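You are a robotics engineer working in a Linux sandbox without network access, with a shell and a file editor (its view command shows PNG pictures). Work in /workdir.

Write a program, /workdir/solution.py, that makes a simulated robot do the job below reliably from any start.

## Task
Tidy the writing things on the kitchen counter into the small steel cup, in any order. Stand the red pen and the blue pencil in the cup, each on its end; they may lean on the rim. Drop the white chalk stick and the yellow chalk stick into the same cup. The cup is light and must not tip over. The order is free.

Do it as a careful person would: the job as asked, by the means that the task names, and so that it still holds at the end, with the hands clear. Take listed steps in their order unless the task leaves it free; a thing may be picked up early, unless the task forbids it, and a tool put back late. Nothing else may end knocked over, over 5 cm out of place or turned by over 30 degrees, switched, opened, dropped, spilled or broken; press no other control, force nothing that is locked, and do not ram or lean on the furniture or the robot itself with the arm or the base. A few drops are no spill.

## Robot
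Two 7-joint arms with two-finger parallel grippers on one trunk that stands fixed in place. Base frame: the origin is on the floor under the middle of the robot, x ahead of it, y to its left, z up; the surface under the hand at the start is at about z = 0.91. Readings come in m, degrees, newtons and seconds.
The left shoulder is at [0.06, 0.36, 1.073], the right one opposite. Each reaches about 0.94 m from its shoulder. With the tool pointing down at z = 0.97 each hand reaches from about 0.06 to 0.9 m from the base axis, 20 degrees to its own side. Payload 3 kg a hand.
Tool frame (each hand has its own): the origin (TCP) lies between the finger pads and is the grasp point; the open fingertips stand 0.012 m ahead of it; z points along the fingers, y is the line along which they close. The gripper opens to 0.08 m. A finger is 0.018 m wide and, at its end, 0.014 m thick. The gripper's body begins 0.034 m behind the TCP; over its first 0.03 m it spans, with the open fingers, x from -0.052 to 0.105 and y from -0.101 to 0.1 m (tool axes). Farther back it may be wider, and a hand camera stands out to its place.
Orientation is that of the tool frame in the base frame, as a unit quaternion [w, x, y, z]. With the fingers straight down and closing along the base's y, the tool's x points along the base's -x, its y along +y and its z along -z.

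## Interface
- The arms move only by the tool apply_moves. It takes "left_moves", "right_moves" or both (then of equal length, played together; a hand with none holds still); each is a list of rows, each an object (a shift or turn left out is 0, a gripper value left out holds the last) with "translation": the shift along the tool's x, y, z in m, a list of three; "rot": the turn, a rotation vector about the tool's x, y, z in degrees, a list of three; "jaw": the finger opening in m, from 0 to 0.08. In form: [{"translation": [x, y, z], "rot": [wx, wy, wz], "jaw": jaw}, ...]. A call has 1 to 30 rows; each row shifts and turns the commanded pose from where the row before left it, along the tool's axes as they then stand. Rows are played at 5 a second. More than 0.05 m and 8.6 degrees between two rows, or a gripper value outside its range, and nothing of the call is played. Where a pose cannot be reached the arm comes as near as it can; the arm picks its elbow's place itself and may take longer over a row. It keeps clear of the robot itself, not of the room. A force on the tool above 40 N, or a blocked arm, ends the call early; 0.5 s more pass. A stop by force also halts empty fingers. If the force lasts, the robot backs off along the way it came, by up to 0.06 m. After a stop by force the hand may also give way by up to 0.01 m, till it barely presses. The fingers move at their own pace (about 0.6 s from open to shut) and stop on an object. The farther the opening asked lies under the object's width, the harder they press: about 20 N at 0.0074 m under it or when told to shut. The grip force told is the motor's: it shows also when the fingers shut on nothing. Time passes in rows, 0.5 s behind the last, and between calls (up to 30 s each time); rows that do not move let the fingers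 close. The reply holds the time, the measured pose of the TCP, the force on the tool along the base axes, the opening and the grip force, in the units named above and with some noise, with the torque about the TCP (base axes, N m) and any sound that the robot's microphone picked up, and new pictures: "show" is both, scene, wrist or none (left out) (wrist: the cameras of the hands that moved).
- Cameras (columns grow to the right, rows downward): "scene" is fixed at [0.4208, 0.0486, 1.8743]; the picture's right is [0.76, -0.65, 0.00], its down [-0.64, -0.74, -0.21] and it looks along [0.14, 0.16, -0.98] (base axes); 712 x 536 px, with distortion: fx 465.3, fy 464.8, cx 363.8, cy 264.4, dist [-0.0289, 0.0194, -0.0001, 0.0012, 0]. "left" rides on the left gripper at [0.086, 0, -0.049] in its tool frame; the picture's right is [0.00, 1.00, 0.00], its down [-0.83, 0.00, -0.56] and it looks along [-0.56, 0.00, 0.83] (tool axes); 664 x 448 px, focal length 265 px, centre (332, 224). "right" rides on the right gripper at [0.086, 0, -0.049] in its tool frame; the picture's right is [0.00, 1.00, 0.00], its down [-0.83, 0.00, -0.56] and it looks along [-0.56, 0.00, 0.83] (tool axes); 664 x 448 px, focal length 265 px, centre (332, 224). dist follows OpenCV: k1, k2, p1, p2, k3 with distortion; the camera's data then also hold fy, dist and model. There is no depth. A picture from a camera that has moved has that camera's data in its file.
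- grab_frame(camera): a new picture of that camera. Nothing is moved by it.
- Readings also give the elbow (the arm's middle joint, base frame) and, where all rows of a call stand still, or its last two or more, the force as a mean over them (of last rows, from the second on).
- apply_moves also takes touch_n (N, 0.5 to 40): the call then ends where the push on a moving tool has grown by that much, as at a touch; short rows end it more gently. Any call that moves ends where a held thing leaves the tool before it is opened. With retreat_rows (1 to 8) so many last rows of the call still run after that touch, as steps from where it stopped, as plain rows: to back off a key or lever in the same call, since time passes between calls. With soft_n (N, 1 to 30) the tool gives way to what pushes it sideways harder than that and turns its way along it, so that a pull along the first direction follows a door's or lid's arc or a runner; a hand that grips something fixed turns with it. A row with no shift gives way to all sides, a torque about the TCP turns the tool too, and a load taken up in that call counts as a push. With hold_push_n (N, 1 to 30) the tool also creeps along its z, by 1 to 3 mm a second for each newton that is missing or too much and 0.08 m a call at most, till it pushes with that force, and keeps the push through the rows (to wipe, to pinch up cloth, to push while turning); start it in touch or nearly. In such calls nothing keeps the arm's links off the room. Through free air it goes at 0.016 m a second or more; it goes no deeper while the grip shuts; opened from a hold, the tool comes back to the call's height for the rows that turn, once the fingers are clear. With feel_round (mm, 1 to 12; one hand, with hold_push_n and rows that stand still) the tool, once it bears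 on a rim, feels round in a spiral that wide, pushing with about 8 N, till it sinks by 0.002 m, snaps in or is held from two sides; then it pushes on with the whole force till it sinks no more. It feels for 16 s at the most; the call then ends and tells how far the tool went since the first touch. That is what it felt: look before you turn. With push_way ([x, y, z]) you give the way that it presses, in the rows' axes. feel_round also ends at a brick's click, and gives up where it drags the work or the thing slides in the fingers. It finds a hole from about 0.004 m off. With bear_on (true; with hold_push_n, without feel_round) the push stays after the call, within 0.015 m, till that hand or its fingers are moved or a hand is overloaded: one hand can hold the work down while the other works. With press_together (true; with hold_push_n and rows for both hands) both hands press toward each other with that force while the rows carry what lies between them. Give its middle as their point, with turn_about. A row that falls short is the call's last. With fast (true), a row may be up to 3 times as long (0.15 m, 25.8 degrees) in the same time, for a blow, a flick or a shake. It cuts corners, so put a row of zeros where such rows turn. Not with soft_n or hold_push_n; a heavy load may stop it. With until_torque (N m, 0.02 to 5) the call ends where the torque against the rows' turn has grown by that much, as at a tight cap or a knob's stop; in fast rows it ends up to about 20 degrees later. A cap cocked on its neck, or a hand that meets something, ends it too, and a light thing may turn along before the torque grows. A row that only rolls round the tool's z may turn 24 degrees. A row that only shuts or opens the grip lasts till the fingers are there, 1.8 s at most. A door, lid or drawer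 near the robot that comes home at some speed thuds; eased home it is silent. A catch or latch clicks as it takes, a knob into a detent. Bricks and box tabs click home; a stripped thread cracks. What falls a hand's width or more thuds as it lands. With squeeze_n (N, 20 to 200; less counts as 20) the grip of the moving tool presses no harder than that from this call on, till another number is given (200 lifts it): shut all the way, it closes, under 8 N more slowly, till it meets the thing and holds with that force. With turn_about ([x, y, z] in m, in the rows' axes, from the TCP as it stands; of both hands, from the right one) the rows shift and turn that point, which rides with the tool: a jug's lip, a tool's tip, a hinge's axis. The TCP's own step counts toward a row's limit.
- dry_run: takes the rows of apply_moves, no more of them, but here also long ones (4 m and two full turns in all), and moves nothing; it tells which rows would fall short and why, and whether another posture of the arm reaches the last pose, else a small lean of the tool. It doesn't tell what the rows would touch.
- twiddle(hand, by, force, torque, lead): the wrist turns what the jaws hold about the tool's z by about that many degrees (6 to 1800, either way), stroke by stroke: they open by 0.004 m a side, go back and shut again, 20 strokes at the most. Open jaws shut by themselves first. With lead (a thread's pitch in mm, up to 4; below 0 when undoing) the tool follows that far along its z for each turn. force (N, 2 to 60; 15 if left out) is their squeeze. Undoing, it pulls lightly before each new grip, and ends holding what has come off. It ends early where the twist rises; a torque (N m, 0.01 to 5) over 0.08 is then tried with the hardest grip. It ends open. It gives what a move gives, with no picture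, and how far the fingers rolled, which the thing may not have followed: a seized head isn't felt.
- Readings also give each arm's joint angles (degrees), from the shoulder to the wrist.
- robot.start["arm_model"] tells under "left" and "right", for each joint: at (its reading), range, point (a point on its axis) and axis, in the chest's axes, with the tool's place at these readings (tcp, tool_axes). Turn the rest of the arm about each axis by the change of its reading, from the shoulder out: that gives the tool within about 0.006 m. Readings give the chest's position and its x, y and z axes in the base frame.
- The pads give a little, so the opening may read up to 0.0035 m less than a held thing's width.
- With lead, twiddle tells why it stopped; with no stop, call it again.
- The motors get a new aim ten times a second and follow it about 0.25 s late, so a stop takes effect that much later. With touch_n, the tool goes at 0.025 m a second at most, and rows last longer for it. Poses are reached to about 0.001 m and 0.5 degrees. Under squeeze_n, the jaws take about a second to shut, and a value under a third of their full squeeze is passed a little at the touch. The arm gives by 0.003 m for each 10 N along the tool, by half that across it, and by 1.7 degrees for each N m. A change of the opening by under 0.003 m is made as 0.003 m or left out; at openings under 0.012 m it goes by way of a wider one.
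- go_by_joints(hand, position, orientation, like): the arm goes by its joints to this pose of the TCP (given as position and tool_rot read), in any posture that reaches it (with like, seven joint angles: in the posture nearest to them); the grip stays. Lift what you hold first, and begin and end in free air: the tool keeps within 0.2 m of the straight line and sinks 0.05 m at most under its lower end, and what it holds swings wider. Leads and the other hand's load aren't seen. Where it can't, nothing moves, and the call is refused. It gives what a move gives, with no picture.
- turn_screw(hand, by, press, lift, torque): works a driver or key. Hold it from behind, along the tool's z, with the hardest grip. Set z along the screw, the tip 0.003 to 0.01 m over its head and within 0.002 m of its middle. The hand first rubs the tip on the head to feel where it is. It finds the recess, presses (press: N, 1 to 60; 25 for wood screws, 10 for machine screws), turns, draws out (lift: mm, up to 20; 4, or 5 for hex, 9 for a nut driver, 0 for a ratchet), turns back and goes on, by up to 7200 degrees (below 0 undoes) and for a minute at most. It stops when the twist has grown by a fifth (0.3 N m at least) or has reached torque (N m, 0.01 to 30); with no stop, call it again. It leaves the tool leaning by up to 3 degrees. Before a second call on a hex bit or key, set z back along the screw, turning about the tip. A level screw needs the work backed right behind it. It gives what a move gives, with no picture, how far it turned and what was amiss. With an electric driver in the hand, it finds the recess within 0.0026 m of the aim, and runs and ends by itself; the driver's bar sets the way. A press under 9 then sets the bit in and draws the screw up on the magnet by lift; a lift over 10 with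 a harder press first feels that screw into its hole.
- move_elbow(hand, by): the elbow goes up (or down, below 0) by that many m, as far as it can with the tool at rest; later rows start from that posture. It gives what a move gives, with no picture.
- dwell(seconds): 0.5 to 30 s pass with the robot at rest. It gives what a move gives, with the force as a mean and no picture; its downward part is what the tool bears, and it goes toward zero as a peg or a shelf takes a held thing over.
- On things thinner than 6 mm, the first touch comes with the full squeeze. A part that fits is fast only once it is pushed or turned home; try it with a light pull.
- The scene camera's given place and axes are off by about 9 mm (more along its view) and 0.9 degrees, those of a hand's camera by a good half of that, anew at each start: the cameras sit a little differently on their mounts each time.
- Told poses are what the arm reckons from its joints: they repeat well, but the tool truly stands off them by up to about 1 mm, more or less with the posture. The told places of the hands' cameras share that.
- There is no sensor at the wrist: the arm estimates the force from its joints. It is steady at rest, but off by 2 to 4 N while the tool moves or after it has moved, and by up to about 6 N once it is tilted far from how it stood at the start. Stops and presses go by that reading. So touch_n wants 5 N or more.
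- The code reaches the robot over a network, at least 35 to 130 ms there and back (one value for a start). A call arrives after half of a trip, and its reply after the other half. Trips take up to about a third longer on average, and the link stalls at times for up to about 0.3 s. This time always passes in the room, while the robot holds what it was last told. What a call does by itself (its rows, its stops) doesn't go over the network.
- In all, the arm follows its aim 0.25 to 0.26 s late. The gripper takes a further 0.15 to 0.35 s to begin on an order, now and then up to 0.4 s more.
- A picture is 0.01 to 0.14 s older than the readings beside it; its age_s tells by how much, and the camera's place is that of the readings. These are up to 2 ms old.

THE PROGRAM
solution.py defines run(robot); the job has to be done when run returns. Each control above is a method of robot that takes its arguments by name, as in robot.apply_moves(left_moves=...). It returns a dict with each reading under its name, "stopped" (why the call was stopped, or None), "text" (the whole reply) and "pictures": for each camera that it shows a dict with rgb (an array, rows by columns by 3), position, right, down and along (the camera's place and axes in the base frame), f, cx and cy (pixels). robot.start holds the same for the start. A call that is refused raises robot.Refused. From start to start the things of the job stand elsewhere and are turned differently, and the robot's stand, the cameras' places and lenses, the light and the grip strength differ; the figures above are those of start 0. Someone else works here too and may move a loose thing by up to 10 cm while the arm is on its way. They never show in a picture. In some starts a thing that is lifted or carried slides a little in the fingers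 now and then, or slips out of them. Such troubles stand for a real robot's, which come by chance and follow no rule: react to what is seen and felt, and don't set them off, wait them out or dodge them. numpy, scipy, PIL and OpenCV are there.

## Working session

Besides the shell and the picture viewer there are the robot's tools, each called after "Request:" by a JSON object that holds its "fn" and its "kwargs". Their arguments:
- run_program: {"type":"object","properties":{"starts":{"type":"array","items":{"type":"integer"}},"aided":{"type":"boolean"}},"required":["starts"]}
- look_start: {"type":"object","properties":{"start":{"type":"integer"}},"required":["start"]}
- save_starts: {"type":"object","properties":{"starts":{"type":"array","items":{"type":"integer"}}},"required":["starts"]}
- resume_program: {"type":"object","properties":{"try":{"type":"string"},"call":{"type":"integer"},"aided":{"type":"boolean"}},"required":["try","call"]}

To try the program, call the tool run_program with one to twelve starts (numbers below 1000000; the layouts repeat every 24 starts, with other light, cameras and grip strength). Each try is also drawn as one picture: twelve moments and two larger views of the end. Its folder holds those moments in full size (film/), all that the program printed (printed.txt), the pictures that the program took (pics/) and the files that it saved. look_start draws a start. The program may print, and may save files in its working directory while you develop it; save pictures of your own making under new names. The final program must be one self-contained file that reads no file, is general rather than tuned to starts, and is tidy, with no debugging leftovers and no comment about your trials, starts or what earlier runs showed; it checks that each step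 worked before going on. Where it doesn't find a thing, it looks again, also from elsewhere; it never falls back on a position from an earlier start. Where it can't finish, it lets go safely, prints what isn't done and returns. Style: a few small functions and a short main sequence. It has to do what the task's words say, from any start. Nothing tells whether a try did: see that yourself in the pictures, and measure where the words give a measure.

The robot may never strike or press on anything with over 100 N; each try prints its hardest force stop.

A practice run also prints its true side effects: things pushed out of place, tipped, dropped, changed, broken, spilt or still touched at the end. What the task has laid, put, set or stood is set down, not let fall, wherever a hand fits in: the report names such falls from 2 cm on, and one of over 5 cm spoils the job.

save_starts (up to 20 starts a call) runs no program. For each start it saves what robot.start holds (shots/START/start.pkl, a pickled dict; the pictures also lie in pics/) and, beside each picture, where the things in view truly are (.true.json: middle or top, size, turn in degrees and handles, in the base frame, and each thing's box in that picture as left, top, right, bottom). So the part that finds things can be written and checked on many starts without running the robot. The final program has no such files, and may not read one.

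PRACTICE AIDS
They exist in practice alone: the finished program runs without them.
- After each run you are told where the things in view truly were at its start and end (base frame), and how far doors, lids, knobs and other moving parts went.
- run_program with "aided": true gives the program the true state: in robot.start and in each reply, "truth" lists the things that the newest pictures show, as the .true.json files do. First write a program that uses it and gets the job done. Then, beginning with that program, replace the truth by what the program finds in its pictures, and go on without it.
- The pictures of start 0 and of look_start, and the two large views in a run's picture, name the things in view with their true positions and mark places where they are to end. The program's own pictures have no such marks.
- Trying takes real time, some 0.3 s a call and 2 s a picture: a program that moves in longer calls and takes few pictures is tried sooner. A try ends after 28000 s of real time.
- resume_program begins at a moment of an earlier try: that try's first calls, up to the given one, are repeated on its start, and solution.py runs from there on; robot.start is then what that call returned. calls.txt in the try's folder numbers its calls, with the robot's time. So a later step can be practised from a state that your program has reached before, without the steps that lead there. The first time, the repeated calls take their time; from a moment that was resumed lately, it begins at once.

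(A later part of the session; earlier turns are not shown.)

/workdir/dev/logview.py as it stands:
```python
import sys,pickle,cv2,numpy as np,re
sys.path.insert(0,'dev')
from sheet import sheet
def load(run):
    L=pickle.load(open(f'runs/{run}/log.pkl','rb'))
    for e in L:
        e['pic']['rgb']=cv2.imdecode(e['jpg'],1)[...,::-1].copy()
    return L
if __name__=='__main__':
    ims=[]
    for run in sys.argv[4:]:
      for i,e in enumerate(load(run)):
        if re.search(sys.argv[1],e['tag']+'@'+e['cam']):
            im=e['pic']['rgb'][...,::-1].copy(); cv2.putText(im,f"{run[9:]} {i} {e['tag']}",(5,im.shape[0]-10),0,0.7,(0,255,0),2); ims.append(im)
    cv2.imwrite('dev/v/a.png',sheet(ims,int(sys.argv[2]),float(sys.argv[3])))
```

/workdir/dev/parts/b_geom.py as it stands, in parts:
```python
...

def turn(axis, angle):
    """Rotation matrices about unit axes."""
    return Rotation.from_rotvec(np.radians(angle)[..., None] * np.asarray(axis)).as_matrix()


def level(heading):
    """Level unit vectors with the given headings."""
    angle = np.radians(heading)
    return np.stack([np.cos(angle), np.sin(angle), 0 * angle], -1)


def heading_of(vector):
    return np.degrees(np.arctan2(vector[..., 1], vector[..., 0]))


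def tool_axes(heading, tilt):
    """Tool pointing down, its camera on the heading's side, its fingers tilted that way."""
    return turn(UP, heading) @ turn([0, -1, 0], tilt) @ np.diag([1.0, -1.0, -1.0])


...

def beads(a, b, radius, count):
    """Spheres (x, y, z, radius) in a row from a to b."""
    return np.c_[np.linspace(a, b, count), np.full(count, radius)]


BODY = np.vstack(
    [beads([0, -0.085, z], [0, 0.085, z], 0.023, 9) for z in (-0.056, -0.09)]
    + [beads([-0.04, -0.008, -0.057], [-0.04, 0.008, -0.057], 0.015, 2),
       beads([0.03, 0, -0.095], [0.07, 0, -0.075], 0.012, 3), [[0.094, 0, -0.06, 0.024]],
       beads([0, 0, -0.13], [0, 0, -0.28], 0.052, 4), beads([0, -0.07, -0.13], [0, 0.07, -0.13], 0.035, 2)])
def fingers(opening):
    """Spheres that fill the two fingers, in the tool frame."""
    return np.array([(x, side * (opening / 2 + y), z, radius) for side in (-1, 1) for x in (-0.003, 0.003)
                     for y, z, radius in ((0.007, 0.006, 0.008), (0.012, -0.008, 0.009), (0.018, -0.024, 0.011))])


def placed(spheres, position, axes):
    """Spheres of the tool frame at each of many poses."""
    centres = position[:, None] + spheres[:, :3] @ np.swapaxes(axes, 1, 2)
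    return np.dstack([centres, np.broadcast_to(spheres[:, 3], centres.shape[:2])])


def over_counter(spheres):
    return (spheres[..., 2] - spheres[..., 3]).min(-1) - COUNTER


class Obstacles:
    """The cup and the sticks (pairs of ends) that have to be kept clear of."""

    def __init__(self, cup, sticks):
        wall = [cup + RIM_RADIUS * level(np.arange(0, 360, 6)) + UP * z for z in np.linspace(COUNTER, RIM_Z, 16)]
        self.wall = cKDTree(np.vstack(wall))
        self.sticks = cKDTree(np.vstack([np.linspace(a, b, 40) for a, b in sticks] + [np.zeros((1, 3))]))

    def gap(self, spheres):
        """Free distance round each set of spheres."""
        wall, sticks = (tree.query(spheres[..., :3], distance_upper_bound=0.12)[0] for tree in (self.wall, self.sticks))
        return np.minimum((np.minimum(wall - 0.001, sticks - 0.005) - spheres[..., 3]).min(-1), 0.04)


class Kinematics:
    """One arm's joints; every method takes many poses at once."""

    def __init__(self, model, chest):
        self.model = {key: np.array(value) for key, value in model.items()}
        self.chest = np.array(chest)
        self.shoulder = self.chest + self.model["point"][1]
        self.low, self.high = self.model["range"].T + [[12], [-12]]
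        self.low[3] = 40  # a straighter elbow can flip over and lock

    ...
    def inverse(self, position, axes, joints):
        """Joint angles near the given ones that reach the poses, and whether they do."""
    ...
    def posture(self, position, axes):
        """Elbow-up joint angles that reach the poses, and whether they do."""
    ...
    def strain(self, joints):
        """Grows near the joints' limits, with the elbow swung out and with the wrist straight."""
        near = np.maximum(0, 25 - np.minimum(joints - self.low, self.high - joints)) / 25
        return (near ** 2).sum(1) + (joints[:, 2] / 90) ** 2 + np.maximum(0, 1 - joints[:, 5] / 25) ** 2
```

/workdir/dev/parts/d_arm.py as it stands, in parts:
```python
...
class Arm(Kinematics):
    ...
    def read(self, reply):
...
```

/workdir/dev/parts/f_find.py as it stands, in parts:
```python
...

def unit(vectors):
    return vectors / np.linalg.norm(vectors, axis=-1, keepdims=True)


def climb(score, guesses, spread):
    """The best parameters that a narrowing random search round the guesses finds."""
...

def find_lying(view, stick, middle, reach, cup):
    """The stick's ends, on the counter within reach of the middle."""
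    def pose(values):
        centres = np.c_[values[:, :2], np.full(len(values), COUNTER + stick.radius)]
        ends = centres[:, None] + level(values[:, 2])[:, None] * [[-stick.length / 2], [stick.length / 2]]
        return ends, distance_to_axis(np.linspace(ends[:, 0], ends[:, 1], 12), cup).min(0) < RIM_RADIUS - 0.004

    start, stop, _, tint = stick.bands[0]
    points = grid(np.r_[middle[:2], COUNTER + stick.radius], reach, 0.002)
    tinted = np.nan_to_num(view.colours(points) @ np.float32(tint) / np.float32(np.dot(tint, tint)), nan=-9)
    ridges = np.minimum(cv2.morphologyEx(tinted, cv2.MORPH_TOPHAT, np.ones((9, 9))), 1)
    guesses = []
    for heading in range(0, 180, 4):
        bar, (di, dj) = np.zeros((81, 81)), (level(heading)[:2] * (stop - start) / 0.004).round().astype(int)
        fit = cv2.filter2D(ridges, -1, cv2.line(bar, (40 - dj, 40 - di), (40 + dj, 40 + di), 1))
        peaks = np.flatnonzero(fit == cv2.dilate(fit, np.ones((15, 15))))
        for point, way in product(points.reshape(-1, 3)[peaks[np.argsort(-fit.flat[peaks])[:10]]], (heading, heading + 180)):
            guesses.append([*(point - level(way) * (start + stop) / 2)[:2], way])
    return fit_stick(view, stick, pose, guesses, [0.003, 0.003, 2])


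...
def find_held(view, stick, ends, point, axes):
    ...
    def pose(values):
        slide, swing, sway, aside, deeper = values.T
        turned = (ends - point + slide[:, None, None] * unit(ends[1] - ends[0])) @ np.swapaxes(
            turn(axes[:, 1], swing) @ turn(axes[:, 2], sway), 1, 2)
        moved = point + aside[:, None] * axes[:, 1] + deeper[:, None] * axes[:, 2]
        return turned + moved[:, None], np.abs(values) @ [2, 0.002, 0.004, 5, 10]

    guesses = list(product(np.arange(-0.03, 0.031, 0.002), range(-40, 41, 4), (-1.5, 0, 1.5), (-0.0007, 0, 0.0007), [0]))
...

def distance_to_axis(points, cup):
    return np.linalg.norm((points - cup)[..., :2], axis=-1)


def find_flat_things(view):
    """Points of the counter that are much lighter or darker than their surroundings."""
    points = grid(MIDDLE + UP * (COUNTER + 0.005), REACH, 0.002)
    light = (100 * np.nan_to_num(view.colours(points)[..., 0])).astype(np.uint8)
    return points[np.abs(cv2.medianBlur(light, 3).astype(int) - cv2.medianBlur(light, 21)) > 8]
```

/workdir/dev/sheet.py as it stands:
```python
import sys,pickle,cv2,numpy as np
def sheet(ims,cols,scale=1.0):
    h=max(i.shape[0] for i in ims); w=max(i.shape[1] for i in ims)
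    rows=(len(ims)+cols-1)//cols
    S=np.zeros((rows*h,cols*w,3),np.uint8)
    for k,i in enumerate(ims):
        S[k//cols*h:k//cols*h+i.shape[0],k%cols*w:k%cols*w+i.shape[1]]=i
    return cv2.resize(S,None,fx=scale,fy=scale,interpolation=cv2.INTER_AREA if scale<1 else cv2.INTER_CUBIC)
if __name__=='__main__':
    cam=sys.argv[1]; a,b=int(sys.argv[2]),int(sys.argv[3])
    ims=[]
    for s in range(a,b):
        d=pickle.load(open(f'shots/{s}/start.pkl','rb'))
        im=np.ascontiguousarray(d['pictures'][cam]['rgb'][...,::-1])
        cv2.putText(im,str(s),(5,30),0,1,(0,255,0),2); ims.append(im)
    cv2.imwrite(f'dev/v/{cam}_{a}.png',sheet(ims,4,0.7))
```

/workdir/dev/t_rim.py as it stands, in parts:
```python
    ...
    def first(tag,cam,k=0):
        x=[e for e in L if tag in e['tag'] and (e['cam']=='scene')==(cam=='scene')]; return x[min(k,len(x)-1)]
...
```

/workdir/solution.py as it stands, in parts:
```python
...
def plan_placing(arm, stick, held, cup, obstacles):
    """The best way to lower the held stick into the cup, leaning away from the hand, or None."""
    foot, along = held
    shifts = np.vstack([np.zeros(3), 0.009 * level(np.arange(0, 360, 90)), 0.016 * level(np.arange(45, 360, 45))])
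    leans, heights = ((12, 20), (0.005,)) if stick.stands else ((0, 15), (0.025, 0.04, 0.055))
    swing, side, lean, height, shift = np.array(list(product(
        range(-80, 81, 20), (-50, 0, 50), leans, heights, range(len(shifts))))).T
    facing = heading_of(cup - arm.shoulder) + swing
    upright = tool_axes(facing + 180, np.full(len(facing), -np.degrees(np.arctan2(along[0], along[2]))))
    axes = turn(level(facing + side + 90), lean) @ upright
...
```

View /workdir/dev/v/a.png

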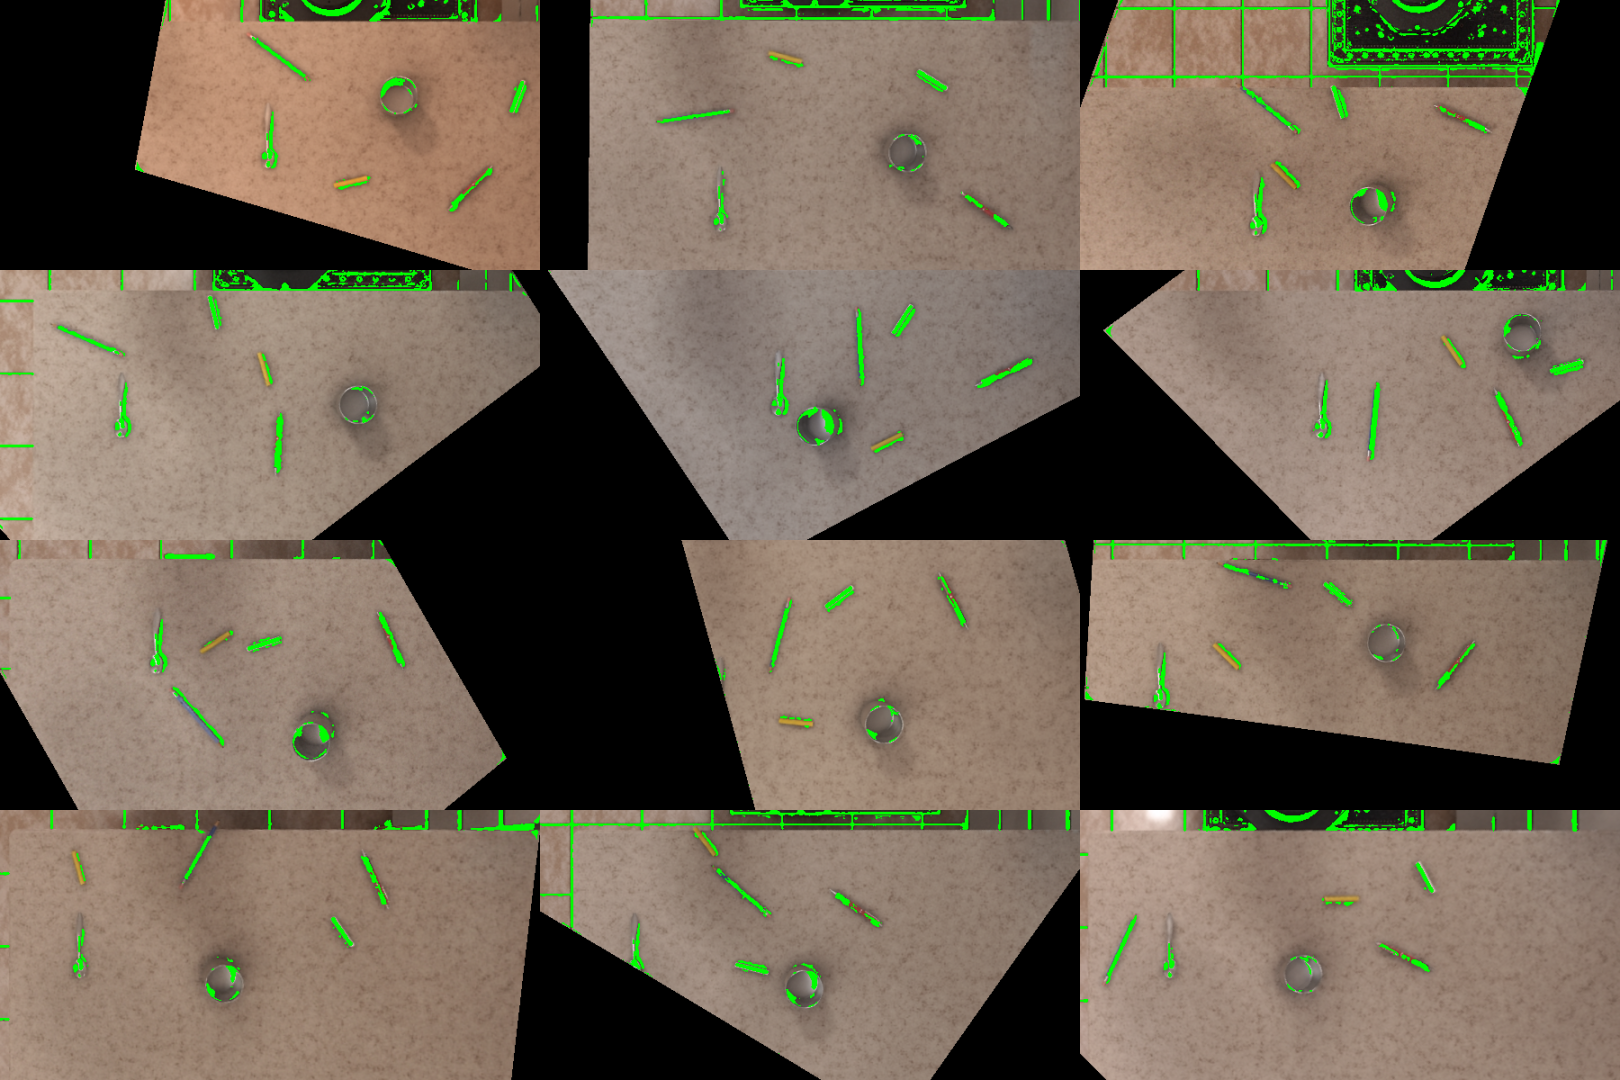

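```bash
cd /workdir; cat > dev/parts/a_head.py <<'EOF'
"""Tidy a pen, a pencil and two chalk sticks into a steel cup.

The cameras are first calibrated on the counter's speckles. Then, stick by stick: look
at the counter, grip the stick near one end with the hand tilted, swing it nearly
upright, lower it into the cup and let go. After any setback the counter is looked at
anew. Lengths are in metres, angles in degrees.
"""
from collections import Counter, namedtuple
from itertools import combinations, product, tee

import cv2
import numpy as np
from scipy.optimize import least_squares
from scipy.spatial import cKDTree
from scipy.spatial.transform import Rotation

COUNTER = 0.91
FLOOR_Z, RIM_Z, RIM_RADIUS = COUNTER + 0.004, COUNTER + 0.075, 0.038  # of the cup
MIDDLE, REACH = np.array([0.7, 0.0, 0.0]), (0.4, 0.75)  # the area that is searched
UP = np.array([0.0, 0.0, 1.0])

# A tint is a colour's contrast with the counter: lightness, red over green, green over blue.
BLUE, RED, YELLOW = (-0.08, -0.27, -0.42), (-0.04, 0.58, -0.04), (0.08, 0.07, 0.73)
WHITE, BLACK, WOOD, PINK = (0.25, -0.08, -0.05), (-0.25, -0.05, -0.06), (0, 0.13, 0.2), (0.04, 0.26, -0.03)

# hold: from the grip to the end that goes in first (the foot); stands: on the cup's floor;
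# sure: the score at which it counts as seen; bands: (from, to, radius, tint), the main one first
Stick = namedtuple("Stick", "name length radius hold stands sure bands")
STICKS = [
    Stick("blue pencil", 0.175, 0.004, 0.105, True, 0.4,
          ((-0.063, 0.074, 0.0037, BLUE), (0.074, 0.081, 0.0028, WOOD), (-0.087, -0.077, 0.0037, PINK))),
    Stick("red pen", 0.142, 0.005, 0.105, True, 0.45, ((-0.062, 0.021, 0.0048, RED), (0.021, 0.053, 0.0043, BLACK))),
    Stick("yellow chalk", 0.075, 0.005, 0.06, False, 0.45, ((-0.038, 0.038, 0.0053, YELLOW),)),
    Stick("white chalk", 0.075, 0.005, 0.06, False, 0.68, ((-0.038, 0.038, 0.0053, WHITE),)),
]


def reversed_stick(stick):
    return stick._replace(bands=tuple((-stop, -start, radius, tint) for start, stop, radius, tint in stick.bands))
EOF
python3 - <<'EOF'
s=open('/workdir/dev/parts/b_geom.py').read()
i=s.index('class Obstacles'); j=s.index('class Kinematics')
s=s[:i]+'''def distance_to_axis(points, cup):
    return np.hypot(points[..., 0] - cup[0], points[..., 1] - cup[1])


def distance_to_stick(points, ends):
    span, offsets = ends[1] - ends[0], points - ends[0]
    return np.linalg.norm(offsets - np.clip(offsets @ span / (span @ span), 0, 1)[..., None] * span, axis=-1)


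class Obstacles(namedtuple("Obstacles", "cup standing flat")):
    """The cup, the ends of the sticks that stand in it, and points on the flat things that lie about."""

    def gap(self, spheres):
        """Free distance between each set of spheres and the cup with its sticks."""
        centres = spheres[..., :3]
        gap = np.hypot(distance_to_axis(centres, self.cup) - RIM_RADIUS, np.maximum(0, centres[..., 2] - RIM_Z)) - 0.001
        for ends in self.standing:
            gap = np.minimum(gap, distance_to_stick(centres, ends) - 0.005)
        return (gap - spheres[..., 3]).min(-1)

    def flat_gap(self, spheres):
        return (cKDTree(self.flat).query(spheres[..., :3], distance_upper_bound=0.15)[0] - spheres[..., 3]).min(-1)

    def without(self, ends):
        return self._replace(flat=self.flat[distance_to_stick(self.flat, ends) > 0.013])


'''+s[j:]
s=s.replace('''def turn(axis, angle):''','''def unit(vectors):
    return vectors / np.linalg.norm(vectors, axis=-1, keepdims=True)


def turn(axis, angle):''')
s=s.replace('''    centres = position[:, None] + spheres[:, :3] @ np.swapaxes(axes, 1, 2)
    return np.dstack([centres, np.broadcast_to(spheres[:, 3], centres.shape[:2])])''','''    centres = position[:, None] + spheres[:, :3] @ np.swapaxes(axes, -1, -2)
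    return np.dstack([centres, np.broadcast_to(spheres[:, 3], centres.shape[:2])])''')
open('/workdir/dev/parts/b_geom.py','w').write(s)
s=open('/workdir/dev/parts/f_find.py').read()
s=s.replace('''def unit(vectors):
    return vectors / np.linalg.norm(vectors, axis=-1, keepdims=True)


''','').replace('''def distance_to_axis(points, cup):
    return np.linalg.norm((points - cup)[..., :2], axis=-1)


''','')
s=s.replace('''        return turned + moved[:, None], np.abs(values) @ [2, 0.002, 0.004, 5, 10]
''','''        doubt = 0.08 * np.tanh(np.abs(values) @ [150, 0.3, 0, 0, 0]) + np.abs(values) @ [1, 0.001, 0.004, 5, 10]
        return turned + moved[:, None], doubt
''')
s=s.replace('''def find_lying(view, stick, middle, reach, cup):
    """The stick's ends, on the counter within reach of the middle."""
    def pose(values):
        centres = np.c_[values[:, :2], np.full(len(values), COUNTER + stick.radius)]
        ends = centres[:, None] + level(values[:, 2])[:, None] * [[-stick.length / 2], [stick.length / 2]]
''','''def find_lying(view, stick, middle, reach, cup):
    """The stick's ends, on the counter within reach of the middle."""
    def pose(values):
        ends = lying_ends(stick, values)
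''')
open('/workdir/dev/parts/f_find.py','w').write(s)
s=open('/workdir/dev/parts/b_geom.py').read()
s=s.replace('''def beads(a, b''','''def lying_ends(stick, places):
    """The ends of a stick on the counter at each of the places (x, y, heading)."""
    centres = np.c_[places[:, :2], np.full(len(places), COUNTER + stick.radius)]
    return centres[:, None] + level(places[:, 2])[:, None] * [[-stick.length / 2], [stick.length / 2]]


def beads(a, b''')
open('/workdir/dev/parts/b_geom.py','w').write(s)
EOF
cat > dev/parts/c_plan.py <<'EOF'


# ---------------------------------------------------------------- planning

# ends: (top, foot) on the counter; held: the same in the tool frame; choice: (tilt, skew, hold)
Grip = namedtuple("Grip", "cost arm stick ends held choice position axes hover opening joints")
Placing = namedtuple("Placing", "cost position axes entry lookout joints")
RELEASE = 0.024  # the opening that lets a stick go


def held_beads(stick, held):
    inset = stick.radius * unit(held[1] - held[0])
    return beads(held[0] + inset, held[1] - inset, stick.radius, 16)


def arm_cost(arm, path, axes, obstacles):
    """Cost for the arm itself of passing the positions in path (infinite where it cannot), and its last joint angles."""
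    cost, joints = 0, None
    for position in path:
        joints, reached = arm.posture(position, axes) if joints is None else arm.inverse(position, axes, joints)
        links = arm.links(joints)
        free = np.minimum(obstacles.gap(links), over_counter(links)) > 0.012
        cost = np.maximum(cost, np.where(reached & free, arm.strain(joints), np.inf))
    return cost, joints


def plan_grips(arm, stick, places, choices, obstacles):
    """The possible grips for each of the places (pairs of ends) and choices, best first."""
    ends, (tilt, skew, hold) = np.repeat(places, len(choices), 0), np.tile(np.transpose(choices), len(places))
    heading, slant = heading_of(ends[:, 1] - ends[:, 0]), np.radians(skew)
    point = ends[:, 1] - level(heading) * hold[:, None]
    axes = tool_axes(heading + skew, tilt)
    position = point - 0.006 * axes[..., 2]
    position[:, 2] = COUNTER + 0.001 + 0.012 * np.cos(np.radians(tilt)) + 0.009 * np.sin(np.radians(tilt))
    opening = 0.014 + (2 * stick.radius + 0.018 * np.abs(np.sin(slant))) / np.cos(slant)
    # The closing fingers turn a skew stick into line.
    lined_up = point[:, None] + level(heading + skew)[:, None] * np.c_[hold - stick.length, hold][..., None]
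    held = (lined_up - position[:, None]) @ axes
    outward = (position - arm.shoulder) * [1, 1, 0]
    hover = position + 0.1 * UP - outward * np.clip(0.2 * (np.linalg.norm(outward, axis=1, keepdims=True) - 0.6), 0, 0.03)
    cost, joints = arm_cost(arm, [position, hover], axes, obstacles)
    cost += (skew / 25) ** 2 + ((tilt - 35) / 20) ** 2 + 2 * (hold != stick.hold)
    grips, flat = [], obstacles._replace(flat=obstacles.flat[distance_to_axis(obstacles.flat, point.mean(0)) < 0.45])
    for i in np.flatnonzero(np.isfinite(cost)):
        way = np.vstack([position[i], np.linspace(position[i] + 0.02 * UP, hover[i], 6)])
        hand = placed(np.vstack([BODY, fingers(opening[i])]), way, axes[i])
        load = placed(held_beads(stick, held[i]), way, axes[i])
        gap, load_gap = obstacles.gap(hand).min(), obstacles.gap(load).min()
        if gap > 0.001 and load_gap > -0.005 and over_counter(placed(BODY, way, axes[i])).min() > 0.006:
            crowding = np.maximum(0, [0.012 - gap, 0.008 - load_gap, 0.01 - flat.flat_gap(np.hstack([hand, load])[0])]).sum()
            grips.append(Grip(cost[i] + 300 * crowding, arm, stick, ends[i], held[i], choices[i % len(choices)],
                              position[i], axes[i], hover[i], opening[i], joints[i]))
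    return sorted(grips, key=lambda grip: grip.cost)


def plan_placing(arm, stick, held, obstacles):
    """The best way to lower the held stick into the cup, leaning away from the hand, or None."""
    foot, along = held[1], unit(held[1] - held[0])
    shifts = np.vstack([np.zeros(3), 0.009 * level(np.arange(0, 360, 60)), 0.018 * level(np.arange(15, 360, 30))])
    leans, heights = ((12, 20), (0.004,)) if stick.stands else ((0, 15), (0.025, 0.035, 0.045, 0.055))
    swing, side, lean, height, shift = np.array(list(product(
        range(-80, 81, 20), (-50, 0, 50), leans, heights, range(len(shifts))))).T
    facing = heading_of(obstacles.cup - arm.shoulder) + swing
    upright = tool_axes(facing + 180, np.full(len(facing), -np.degrees(np.arctan2(along[0], along[2]))))
    axes = turn(level(facing + side + 90), lean) @ upright
    rise = -(axes @ along) / np.cos(np.radians(lean))[:, None]
    depth = (RIM_Z - FLOOR_Z - height)[:, None]
    low = obstacles.cup + shifts[shift.astype(int)] + UP * RIM_Z - (UP + rise) * depth / 2
    position = low - axes @ foot
    entry = position + rise * (depth + 0.02)
    lookout = entry + 0.005 * UP - 0.04 * level(facing)
    way = [position + share * (entry - position) for share in (0, 0.3, 0.6, 1)] + [lookout]
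    hand = np.vstack([BODY, fingers(RELEASE)])
    hand_gap = np.min([obstacles.gap(placed(hand, at, axes)) for at in way + [position - 0.03 * axes[..., 2]]], 0)
    stick_gap = np.min([obstacles.gap(placed(held_beads(stick, held), at, axes)) for at in way], 0)
    fall_gap = np.min([obstacles.gap(np.c_[low - share * height[:, None] * UP, 0 * height + stick.radius][:, None])
                       for share in (0.33, 0.67, 1)], 0)
    cost = (200 * np.maximum(0, 0.012 - hand_gap) + 200 * np.maximum(0, 0.012 - stick_gap) + 100 * np.maximum(0, 0.004 - fall_gap)
            + 30 * height + (swing / 80) ** 2 + 0.2 * (side / 50) ** 2 + stick.stands * (1 - level(facing + side)[:, 0] - lean / 40))
    free = (hand_gap > 0.003) & (stick_gap > 0.002) & (over_counter(placed(BODY, position, axes)) > 0.018)
    best = np.flatnonzero(free)[np.argsort(cost[free])][:400]
    if not len(best):
        return None
    extra, joints = arm_cost(arm, [position[best], entry[best], lookout[best]], axes[best], obstacles)
    total = cost[best] + extra
    i = best[total.argmin()]
    return Placing(total.min(), position[i], axes[i], entry[i], lookout[i], joints[total.argmin()]) if np.isfinite(total.min()) else None


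def plan_relay(grip, obstacles):
    """The same grip at a free place between the arms, from where the stick is easier to take, or None."""
    places = np.array(list(product((0.68, 0.74), np.arange(-0.3, 0.31, 0.05), range(0, 360, 45))))
    ends = lying_ends(grip.stick, places)
    middles = np.c_[ends.mean(1), np.zeros(len(ends))][:, None]
    room = np.minimum(obstacles.flat_gap(middles), obstacles.gap(middles) - 0.08)
    free = (room > min(0.1, room.max() - 0.01)) & (distance_to_axis(middles[:, 0], grip.ends.mean(0)) > 0.06)
    grips = plan_grips(grip.arm, grip.stick, ends[free], [(grip.choice[0], 0, grip.choice[2])], obstacles) if free.any() else []
    return min(grips, key=lambda other: other.cost + 20 * abs(other.position[1]), default=None)


def plan_move(arms, stick, ends, obstacles, failures):
    """The best grip, and None if it takes the stick to the cup or else the grip that puts it down on the way."""
    choices = list(product((10, 25, 32, 39), (0, -20, 20, -40, 40, -55, 55), (stick.hold, stick.length - 0.01)))
    grips = [grip._replace(cost=grip.cost + failures[stick.name, arm.side, grip.choice])
             for arm, (model, place) in product(arms, [(stick, ends), (reversed_stick(stick), ends[::-1])])
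             for grip in plan_grips(arm, model, [place], choices, obstacles)]
    grips.sort(key=lambda grip: grip.cost)
    direct = {}
    for grip in grips:
        kind = grip.arm, grip.choice[0]
        if kind not in direct and grip.choice[2] == stick.hold and grip.cost < min([np.inf] + [cost for cost, _ in direct.values()]):
            placing = plan_placing(grip.arm, stick, grip.held, obstacles)
            direct[kind] = grip.cost + placing.cost if placing else np.inf, grip
    cost, best = min(direct.values(), key=lambda option: option[0], default=(np.inf, None))
    if np.isfinite(cost) and cost < grips[0].cost + 10:
        return best, None
    for grip in grips[:6]:
        relay = plan_relay(grip, obstacles)
        if relay:
            return grip, relay
    return (best, None) if np.isfinite(cost) else None
EOF
cat > dev/t_plan.py <<'EOF'
exec(open('dev/lib.py').read())
d=pickle.load(open('shots/0/start.pkl','rb')); L=pickle.load(open('dev/layouts.pkl','rb'))
arms=[Kinematics(d['arm_model'][h],d['chest position']) for h in('left','right')]
arms[0].side='left'; arms[1].side='right'
key={'blue pencil':'pencil','red pen':'pen','white chalk':'white chalk','yellow chalk':'yellow chalk'}
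def flat(E): return np.vstack([np.linspace(*e,40) for e in E]+[np.zeros((1,3))])
if __name__=='__main__':
  for s in map(int,sys.argv[1:]) if sys.argv[1:] else range(24):
    lay=L[s]; cup=np.r_[lay['cup'][0],0]; standing=[]; line=f'{s:2d}'; t=time.time()
    ends={st.name:lying_ends(st,np.array([[*lay[key[st.name]][0],lay[key[st.name]][1]]]))[0] for st in STICKS}
    for st in STICKS:
        e=ends.pop(st.name); ob=Obstacles(cup,standing,flat(ends.values())); line+=' |'
        for k in range(3):
            mv=plan_move(arms,st,e,ob,Counter())
            if not mv: line+=' NONE'; break
            g,relay=mv; line+=f' {g.arm.side[0]}{g.choice[:2]} {g.cost:.1f}'
            if not relay: break
            e=relay.ends; line+=f' RELAY{e.mean(0)[:2].round(2).tolist()}'
        if not mv or relay: continue
        pl=plan_placing(g.arm,st,g.held,ob); u=pl.axes@unit(g.held[0]-g.held[1]); f=pl.position+pl.axes@g.held[1]
        line+=f'+{pl.cost:.1f}'+(f' az{int(heading_of(u))}' if st.stands else f' h{1000*(f[2]-FLOOR_Z):.0f}')
        if st.stands:
            a=level(heading_of(u)); sd=np.cross(UP,a); o=sd*np.clip((f-cup)@sd,-.008,.008); f=cup-0.033*a+o; f[2]=FLOOR_Z+.003; r=cup+a*0.033+o+UP*RIM_Z; standing=standing+[np.array([f,f+unit(r-f)*st.length])]
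    print(line,f'{time.time()-t:.0f}s',flush=True)
EOF
export OMP_NUM_THREADS=1 OPENBLAS_NUM_THREADS=1; python3 dev/t_plan.py $(seq 0 11) > /tmp/a.txt 2>&1 & python3 dev/t_plan.py $(seq 12 23) >/tmp/b.txt 2>&1; wait; cat /tmp/a.txt /tmp/b.txt
```

```text
 0 | l(32, 0) 0.0+-0.2 az4 | l(39, 0) 0.0+0.1 az-15 | r(32, 0) 0.1+1.7 h45 | l(39, 0) 0.1+2.0 h45 9s
 1 | r(32, 0) 0.0+-0.1 az7 | r(32, 0) 0.0+0.6 az7 | l(32, 0) 0.1+1.6 h45 | r(32, 0) 0.0+1.7 h45 9s
 2 | r(32, 0) 0.0+-0.2 az26 | l(39, 0) 0.4+0.2 az17 | l(32, -40) 2.7+2.1 h55 | l(32, 0) 0.0+2.1 h55 6s
 3 | r(32, 0) 0.0+0.0 az17 | l(25, 0) 0.3+0.4 az-7 | l(39, 0) 0.1+2.1 h55 | l(39, 0) 0.1+2.1 h55 10s
 4 | r(32, 0) 0.0+-0.0 az5 | l(32, 0) 0.0+0.7 az-24 | r(39, 20) 0.9+1.6 h45 | l(39, 0) 0.1+1.4 h45 7s
 5 | r(32, 0) 0.0+-0.3 az17 | r(32, 0) 0.1+0.1 az17 | l(39, 0) 0.1+1.9 h55 | l(39, 0) 0.1+1.9 h55 10s
 6 | l(32, 0) 0.0+-0.3 az-9 | l(39, 0) 0.1+-0.0 az-9 | l(39, 0) 0.5+2.0 h55 | l(39, 0) 0.0+2.0 h55 8s
 7 | r(32, 0) 0.1+0.0 az4 | l(25, 0) 0.6+0.4 az6 | l(39, 0) 0.1+2.3 h55 | l(39, 0) 0.1+2.3 h55 8s
 8 | r(39, 20) 1.0+0.1 az28 | l(39, 0) 0.0+0.1 az-2 | r(39, 0) 0.1+1.7 h55 | r(39, 0) 0.1+1.7 h55 9s
 9 | r(32, 0) 0.0+-0.0 az12 | l(39, 0) 0.0+0.4 az0 | r(32, 0) 0.3+1.4 h45 | r(32, 0) 0.0+1.4 h45 6s
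10 | r(32, 0) 0.0+-0.1 az-5 | l(39, -20) 0.8+0.5 az-10 | r(39, 0) 0.0+1.6 h45 | l(39, 0) 0.1+1.6 h45 8s
11 | r(32, 0) 0.0+-0.2 az-4 | l(32, 0) 0.0+0.4 az13 | r(39, 0) 0.0+2.1 h45 | l(32, 0) 0.0+1.8 h45 8s
12 | r(32, 0) 0.0+-0.3 az1 | l(32, 0) 0.0+0.0 az-10 | l(39, 0) 0.1+1.9 h55 | r(39, 0) 0.1+2.1 h55 8s
13 | r(25, 0) 0.5+0.0 az-24 | l(32, 0) 0.0+0.3 az-37 | r(39, 0) 0.1+2.2 h55 | l(32, 0) 0.0+2.2 h55 10s
14 | r(32, 0) 0.0+-0.1 az6 | l(25, -20) 1.4+0.3 az5 | r(39, 0) 0.1+2.1 h55 | l(39, 0) 0.1+2.3 h55 6s
15 | r(32, 0) 0.0+-0.2 az0 | l(39, 0) 0.3+0.2 az16 | l(39, 0) 0.1+1.7 h45 | l(39, 0) 0.1+1.7 h45 9s
16 | r(32, 0) 0.0+-0.1 az-19 | r(39, 0) 0.3+0.3 az-19 | r(39, 0) 0.0+2.1 h55 | r(39, 20) 0.7+2.1 h55 9s
17 | r(39, 0) 0.1+-0.2 az29 | l(25, 0) 0.3+0.3 az11 | r(39, 0) 0.0+1.9 h45 | NONE 6s
18 | l(32, 0) 0.0+0.1 az15 | r(39, 0) 0.1+0.0 az17 | l(32, 0) 0.1+1.4 h45 | l(32, 0) 0.0+1.4 h45 9s
19 | r(32, 0) 0.0+-0.0 az-10 | r(32, 0) 0.3+0.0 az-10 | r(32, 0) 0.3+2.1 h55 | l(39, -40) 3.6 RELAY[0.74, -0.0] r(32, 0) 0.1+2.1 h55 12s
20 | l(32, 0) 0.1+-0.2 az6 | l(25, 0) 0.7+0.5 az-3 | l(39, 0) 0.1+2.0 h55 | r(32, 0) 0.0+2.1 h55 9s
21 | r(32, 0) 0.0+-0.0 az2 | r(32, 0) 0.1+0.8 az2 | l(32, 0) 0.0+1.4 h45 | l(32, 0) 0.0+1.4 h45 7s
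22 | r(32, 0) 0.0+-0.3 az8 | l(39, 0) 0.0+0.0 az-4 | l(39, 0) 0.1+2.0 h55 | l(39, 0) 0.1+2.0 h55 8s
23 | r(25, 0) 0.4+-0.2 az-11 | r(39, 0) 0.2+-0.1 az8 | r(39, 0) 0.2+2.1 h55 | r(32, 20) 0.7+2.1 h55 7s
```

```bash
cd /workdir; cat > dev/t_cover.py <<'EOF'
exec(open('dev/t_plan.py').read().split("if __name__")[0])
lay=L[17]; print(lay['cup'],lay['white chalk'])
cup=np.array([0.7,0.05,0]); st=STICKS[int(sys.argv[1])]
standing=[]
for o,ln in ((0.004,.175),(-0.006,.142)):
    f=cup+[-.033,o,FLOOR_Z+.003]; r=cup+[.033,o,RIM_Z]; standing.append(np.array([f,f+unit(r-f)*ln]))
choices=list(product((10,25,32,39),(0,-20,20,-40,40,-55,55),(st.hold,st.length-0.01)))
for S in ([],standing[:1] if st.stands else standing):
  print('pens',len(S))
  for d in (0.045,0.06,0.075,0.09,0.11,0.13):
    line=f'{d:.3f} '
    for az in (0,30,60,90,135,180):
        for h in (0,30,60,90,120,150):
            e=lying_ends(st,np.array([[*(cup+d*level(az))[:2],az+h]]))[0]; ob=Obstacles(cup,S,np.zeros((1,3)))
            if distance_to_axis(np.linspace(*e,20),cup).min()<0.04: line+=' '; continue
            g=[x for a in arms for p in (e,e[::-1]) for x in plan_grips(a,st,[p],choices,ob)]
            line+='X' if not g else str(min(9,int(min(x.cost for x in g))))
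        line+='|'
    print(line,flush=True)
EOF
export OMP_NUM_THREADS=1 OPENBLAS_NUM_THREADS=1; python3 dev/t_cover.py 2 > /tmp/a.txt 2>&1 & python3 dev/t_cover.py 1 >/tmp/b.txt 2>&1; wait; cat /tmp/a.txt /tmp/b.txt
```

```text
([0.542, 0.198], 0) ([0.627, 0.244], 100.0)
pens 0
0.045    X  |   9  |   X  |   9  |   X  |   X  |
0.060   5X5 |  3XX |  27X |  160 |  050 |  050 |
0.075  3131X| 000XX| 00123| 10100| 00000| 00000|
0.090 X7015X|20004X|000110|000000|000000|000000|
0.110 X5122X|40002X|000111|000000|000000|000000|
0.130 423031|410021|000111|000000|000000|000000|
pens 2
0.045    X  |   X  |   X  |   X  |   X  |   X  |
0.060   XXX |  XXX |  27X |  168 |  050 |  050 |
0.075  XXXXX| X77XX| 001X4| 10120| 00000| 00000|
0.090 X8XXXX|X524XX|000150|000000|000000|000000|
0.110 X825XX|50015X|000141|000000|000000|000000|
0.130 XX504X|51002X|000121|000000|000000|000000|
([0.542, 0.198], 0) ([0.627, 0.244], 100.0)
pens 0
0.045    3  |   4  |   3  |   3  |   3  |   3  |
0.060   131 |  02X |  12X |  020 |  020 |  020 |
0.075   001 |  006 |  003 |  000 |  000 |  000 |
0.090  5003X| 0003X| 00022| 10000| 00000| 00000|
0.110  X302X| 0002X| 00121| 00000| 00000| 00000|
0.130 X33023|510023|000021|000000|000000|000000|
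pens 1
0.045    7  |   5  |   3  |   3  |   3  |   3  |
0.060   9XX |  54X |  12X |  024 |  020 |  020 |
0.075   966 |  44X |  115 |  002 |  000 |  000 |
0.090  6445X| 2116X| 00035| 10000| 00000| 00000|
0.110  X425X| 2103X| 00121| 00000| 00000| 00000|
0.130 XX306X|51002X|000021|000000|000000|000000|
```

```bash
cd /workdir; python3 - <<'EOF'
import pickle
d=pickle.load(open('shots/0/start.pkl','rb')); print(d['arm_model']['left']['range'])
s=open('dev/parts/c_plan.py').read()
i=s.index('def plan_relay')
s=s[:i]+'''def all_grips(arms, stick, ends, obstacles, failures):
    """The possible grips of either arm at either end, best first; those that failed before count as worse."""
    choices = list(product((-10, 10, 25, 32, 39), (0, -20, 20, -40, 40, -55, 55), (stick.hold, stick.length - 0.01)))
    grips = [grip._replace(cost=grip.cost + failures[stick.name, arm.side, grip.choice])
             for arm, (model, place) in product(arms, [(stick, ends), (reversed_stick(stick), ends[::-1])])
             for grip in plan_grips(arm, model, [place], choices, obstacles)]
    return sorted(grips, key=lambda grip: grip.cost)


def direct_move(grips, obstacles):
    """The best of the grips that take the stick straight into the cup, or None."""
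    best, lowest, tried = None, np.inf, set()
    for grip in grips:
        tilt, _, hold = grip.choice
        if (grip.arm, tilt) not in tried and hold == grip.stick.hold and tilt > 20 and grip.cost + 0.5 < lowest:
            tried.add((grip.arm, tilt))
            placing = plan_placing(grip.arm, grip.stick, grip.held, obstacles)
            if placing and grip.cost + placing.cost < lowest:
                best, lowest = Move(grip, None, obstacles), grip.cost + placing.cost
    return best


def relay_move(grips, obstacles):
    """A grip that takes the stick to a free place between the arms, where it is easier to take, or None."""
    for grip in grips[:6]:
        ends = lying_ends(grip.stick, np.array(list(product((0.68, 0.74), np.arange(-0.3, 0.31, 0.05), range(0, 360, 45)))))
        middles = np.c_[ends.mean(1), np.zeros(len(ends))][:, None]
        room = np.minimum(obstacles.flat_gap(middles), obstacles.gap(middles) - 0.08)
        room[distance_to_axis(middles[:, 0], grip.ends.mean(0)) < 0.06] = -1
        tilt, _, hold = grip.choice
        stops = plan_grips(grip.arm, grip.stick, ends[room > min(0.1, room.max() - 0.01)], [(tilt, 0, hold)], obstacles)
        if stops:
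            return Move(grip, min(stops, key=lambda stop: stop.cost + 20 * abs(stop.position[1])), obstacles)
    return None


def next_move(arms, lying, obstacles, failures):
    """What to do next with the sticks that lie on the counter, or None."""
    foot = obstacles.cup + FLOOR_Z * UP
    leaning = [np.array([foot, foot + 0.095 * level(heading) + 0.13 * UP]) for heading in (-30, 0, 30)]
    for stick, ends in list(lying.items())[1:]:  # first clear away what the pen and pencil would come to overhang
        if next(iter(lying)).stands and distance_to_axis(ends, obstacles.cup).min() < 0.16:
            around = obstacles.without(ends)
            later = all_grips(arms, stick, ends, around._replace(standing=leaning), Counter())
            if not later or later[0].cost > 5:
                move = relay_move(all_grips(arms, stick, ends, around, failures), around)
                if move:
                    return move
    for stick, ends in lying.items():
        around = obstacles.without(ends)
        grips = all_grips(arms, stick, ends, around, failures)
        easy = [grip for grip in grips if grip.cost < grips[0].cost + 6]
        move = direct_move(easy, around) or relay_move(easy, around) or direct_move(grips, around)
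        if move:
            return move
    return None
'''
s=s.replace('''RELEASE = 0.024''','''Move = namedtuple("Move", "grip stop obstacles")  # stop: the grip that lays the stick down again, or None for the cup
RELEASE = 0.022''')
open('dev/parts/c_plan.py','w').write(s)
s=open('dev/parts/b_geom.py').read()
s=s.replace('''        self.low, self.high = self.model["range"].T + [[12], [-12]]
''','''        self.low, self.high = self.model["range"].T + np.outer([1, -1], [12] * 6 + [8])
''')
open('dev/parts/b_geom.py','w').write(s)
s=open('dev/t_plan.py').read()
s=s[:s.index("if __name__")]+'''if __name__=='__main__':
  for s in map(int,sys.argv[1:]) if sys.argv[1:] else range(24):
    lay=L[s]; cup=np.r_[lay['cup'][0],0]; standing=[]; line=f'{s:2d}'; t=time.time()
    lying={st:lying_ends(st,np.array([[*lay[key[st.name]][0],lay[key[st.name]][1]]]))[0] for st in STICKS}
    for k in range(8):
        if not lying: break
        mv=next_move(arms,lying,Obstacles(cup,standing,flat(lying.values())),Counter())
        if not mv: line+=' NONE'; break
        g=mv.grip; st=BY[g.stick.name]; line+=f' | {st.name[0]} {g.arm.side[0]}{g.choice[:2]} {g.cost:.1f}'
        if mv.stop: lying[st]=mv.stop.ends; line+=f' RELAY{mv.stop.ends.mean(0)[:2].round(2).tolist()}'; continue
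        del lying[st]
        pl=plan_placing(g.arm,st,g.held,mv.obstacles); u=pl.axes@unit(g.held[0]-g.held[1]); f=pl.position+pl.axes@g.held[1]
        if st.stands:
            a=level(heading_of(u)); sd=np.cross(UP,a); o=sd*np.clip((f-cup)@sd,-.008,.008); f=cup-0.033*a+o; f[2]=FLOOR_Z+.003; r=cup+a*0.033+o+UP*RIM_Z; standing=standing+[np.array([f,f+unit(r-f)*st.length])]
    print(line,f'{time.time()-t:.0f}s',flush=True)
'''
open('dev/t_plan.py','w').write(s)
EOF
cat > dev/parts/d_view.py < dev/parts/e_view.py; rm dev/parts/e_view.py; mv dev/parts/f_find.py dev/parts/e_find.py; mv dev/parts/d_arm.py dev/parts/f_arm.py
export OMP_NUM_THREADS=1 OPENBLAS_NUM_THREADS=1; python3 dev/t_plan.py $(seq 0 11) > /tmp/a.txt 2>&1 & python3 dev/t_plan.py $(seq 12 23) >/tmp/b.txt 2>&1; wait; cat /tmp/a.txt /tmp/b.txt | grep -E 'RELAY|NONE|Error|line|^ 0'
```

```text
[[-164.0, 164.0], [-99.0, 99.0], [-164.0, 164.0], [6.0, 174.0], [-164.0, 164.0], [-33.0, 179.0], [-209.0, 119.0]]
 0 | b l(32, 0) 0.0 | r l(32, 0) 0.0 | y r(32, 0) 0.1 | w l(39, 0) 0.1 6s
17 | w l(32, 0) 0.1 RELAY[0.68, -0.05] | b r(39, 0) 0.1 | r l(25, 0) 0.3 | y r(39, 0) 0.0 | w r(39, 0) 0.1 7s
19 | b r(32, 0) 0.0 | r r(25, 0) 0.3 | y r(32, 0) 0.3 | w l(39, -40) 3.6 RELAY[0.74, -0.0] | w r(32, 0) 0.1 9s
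```

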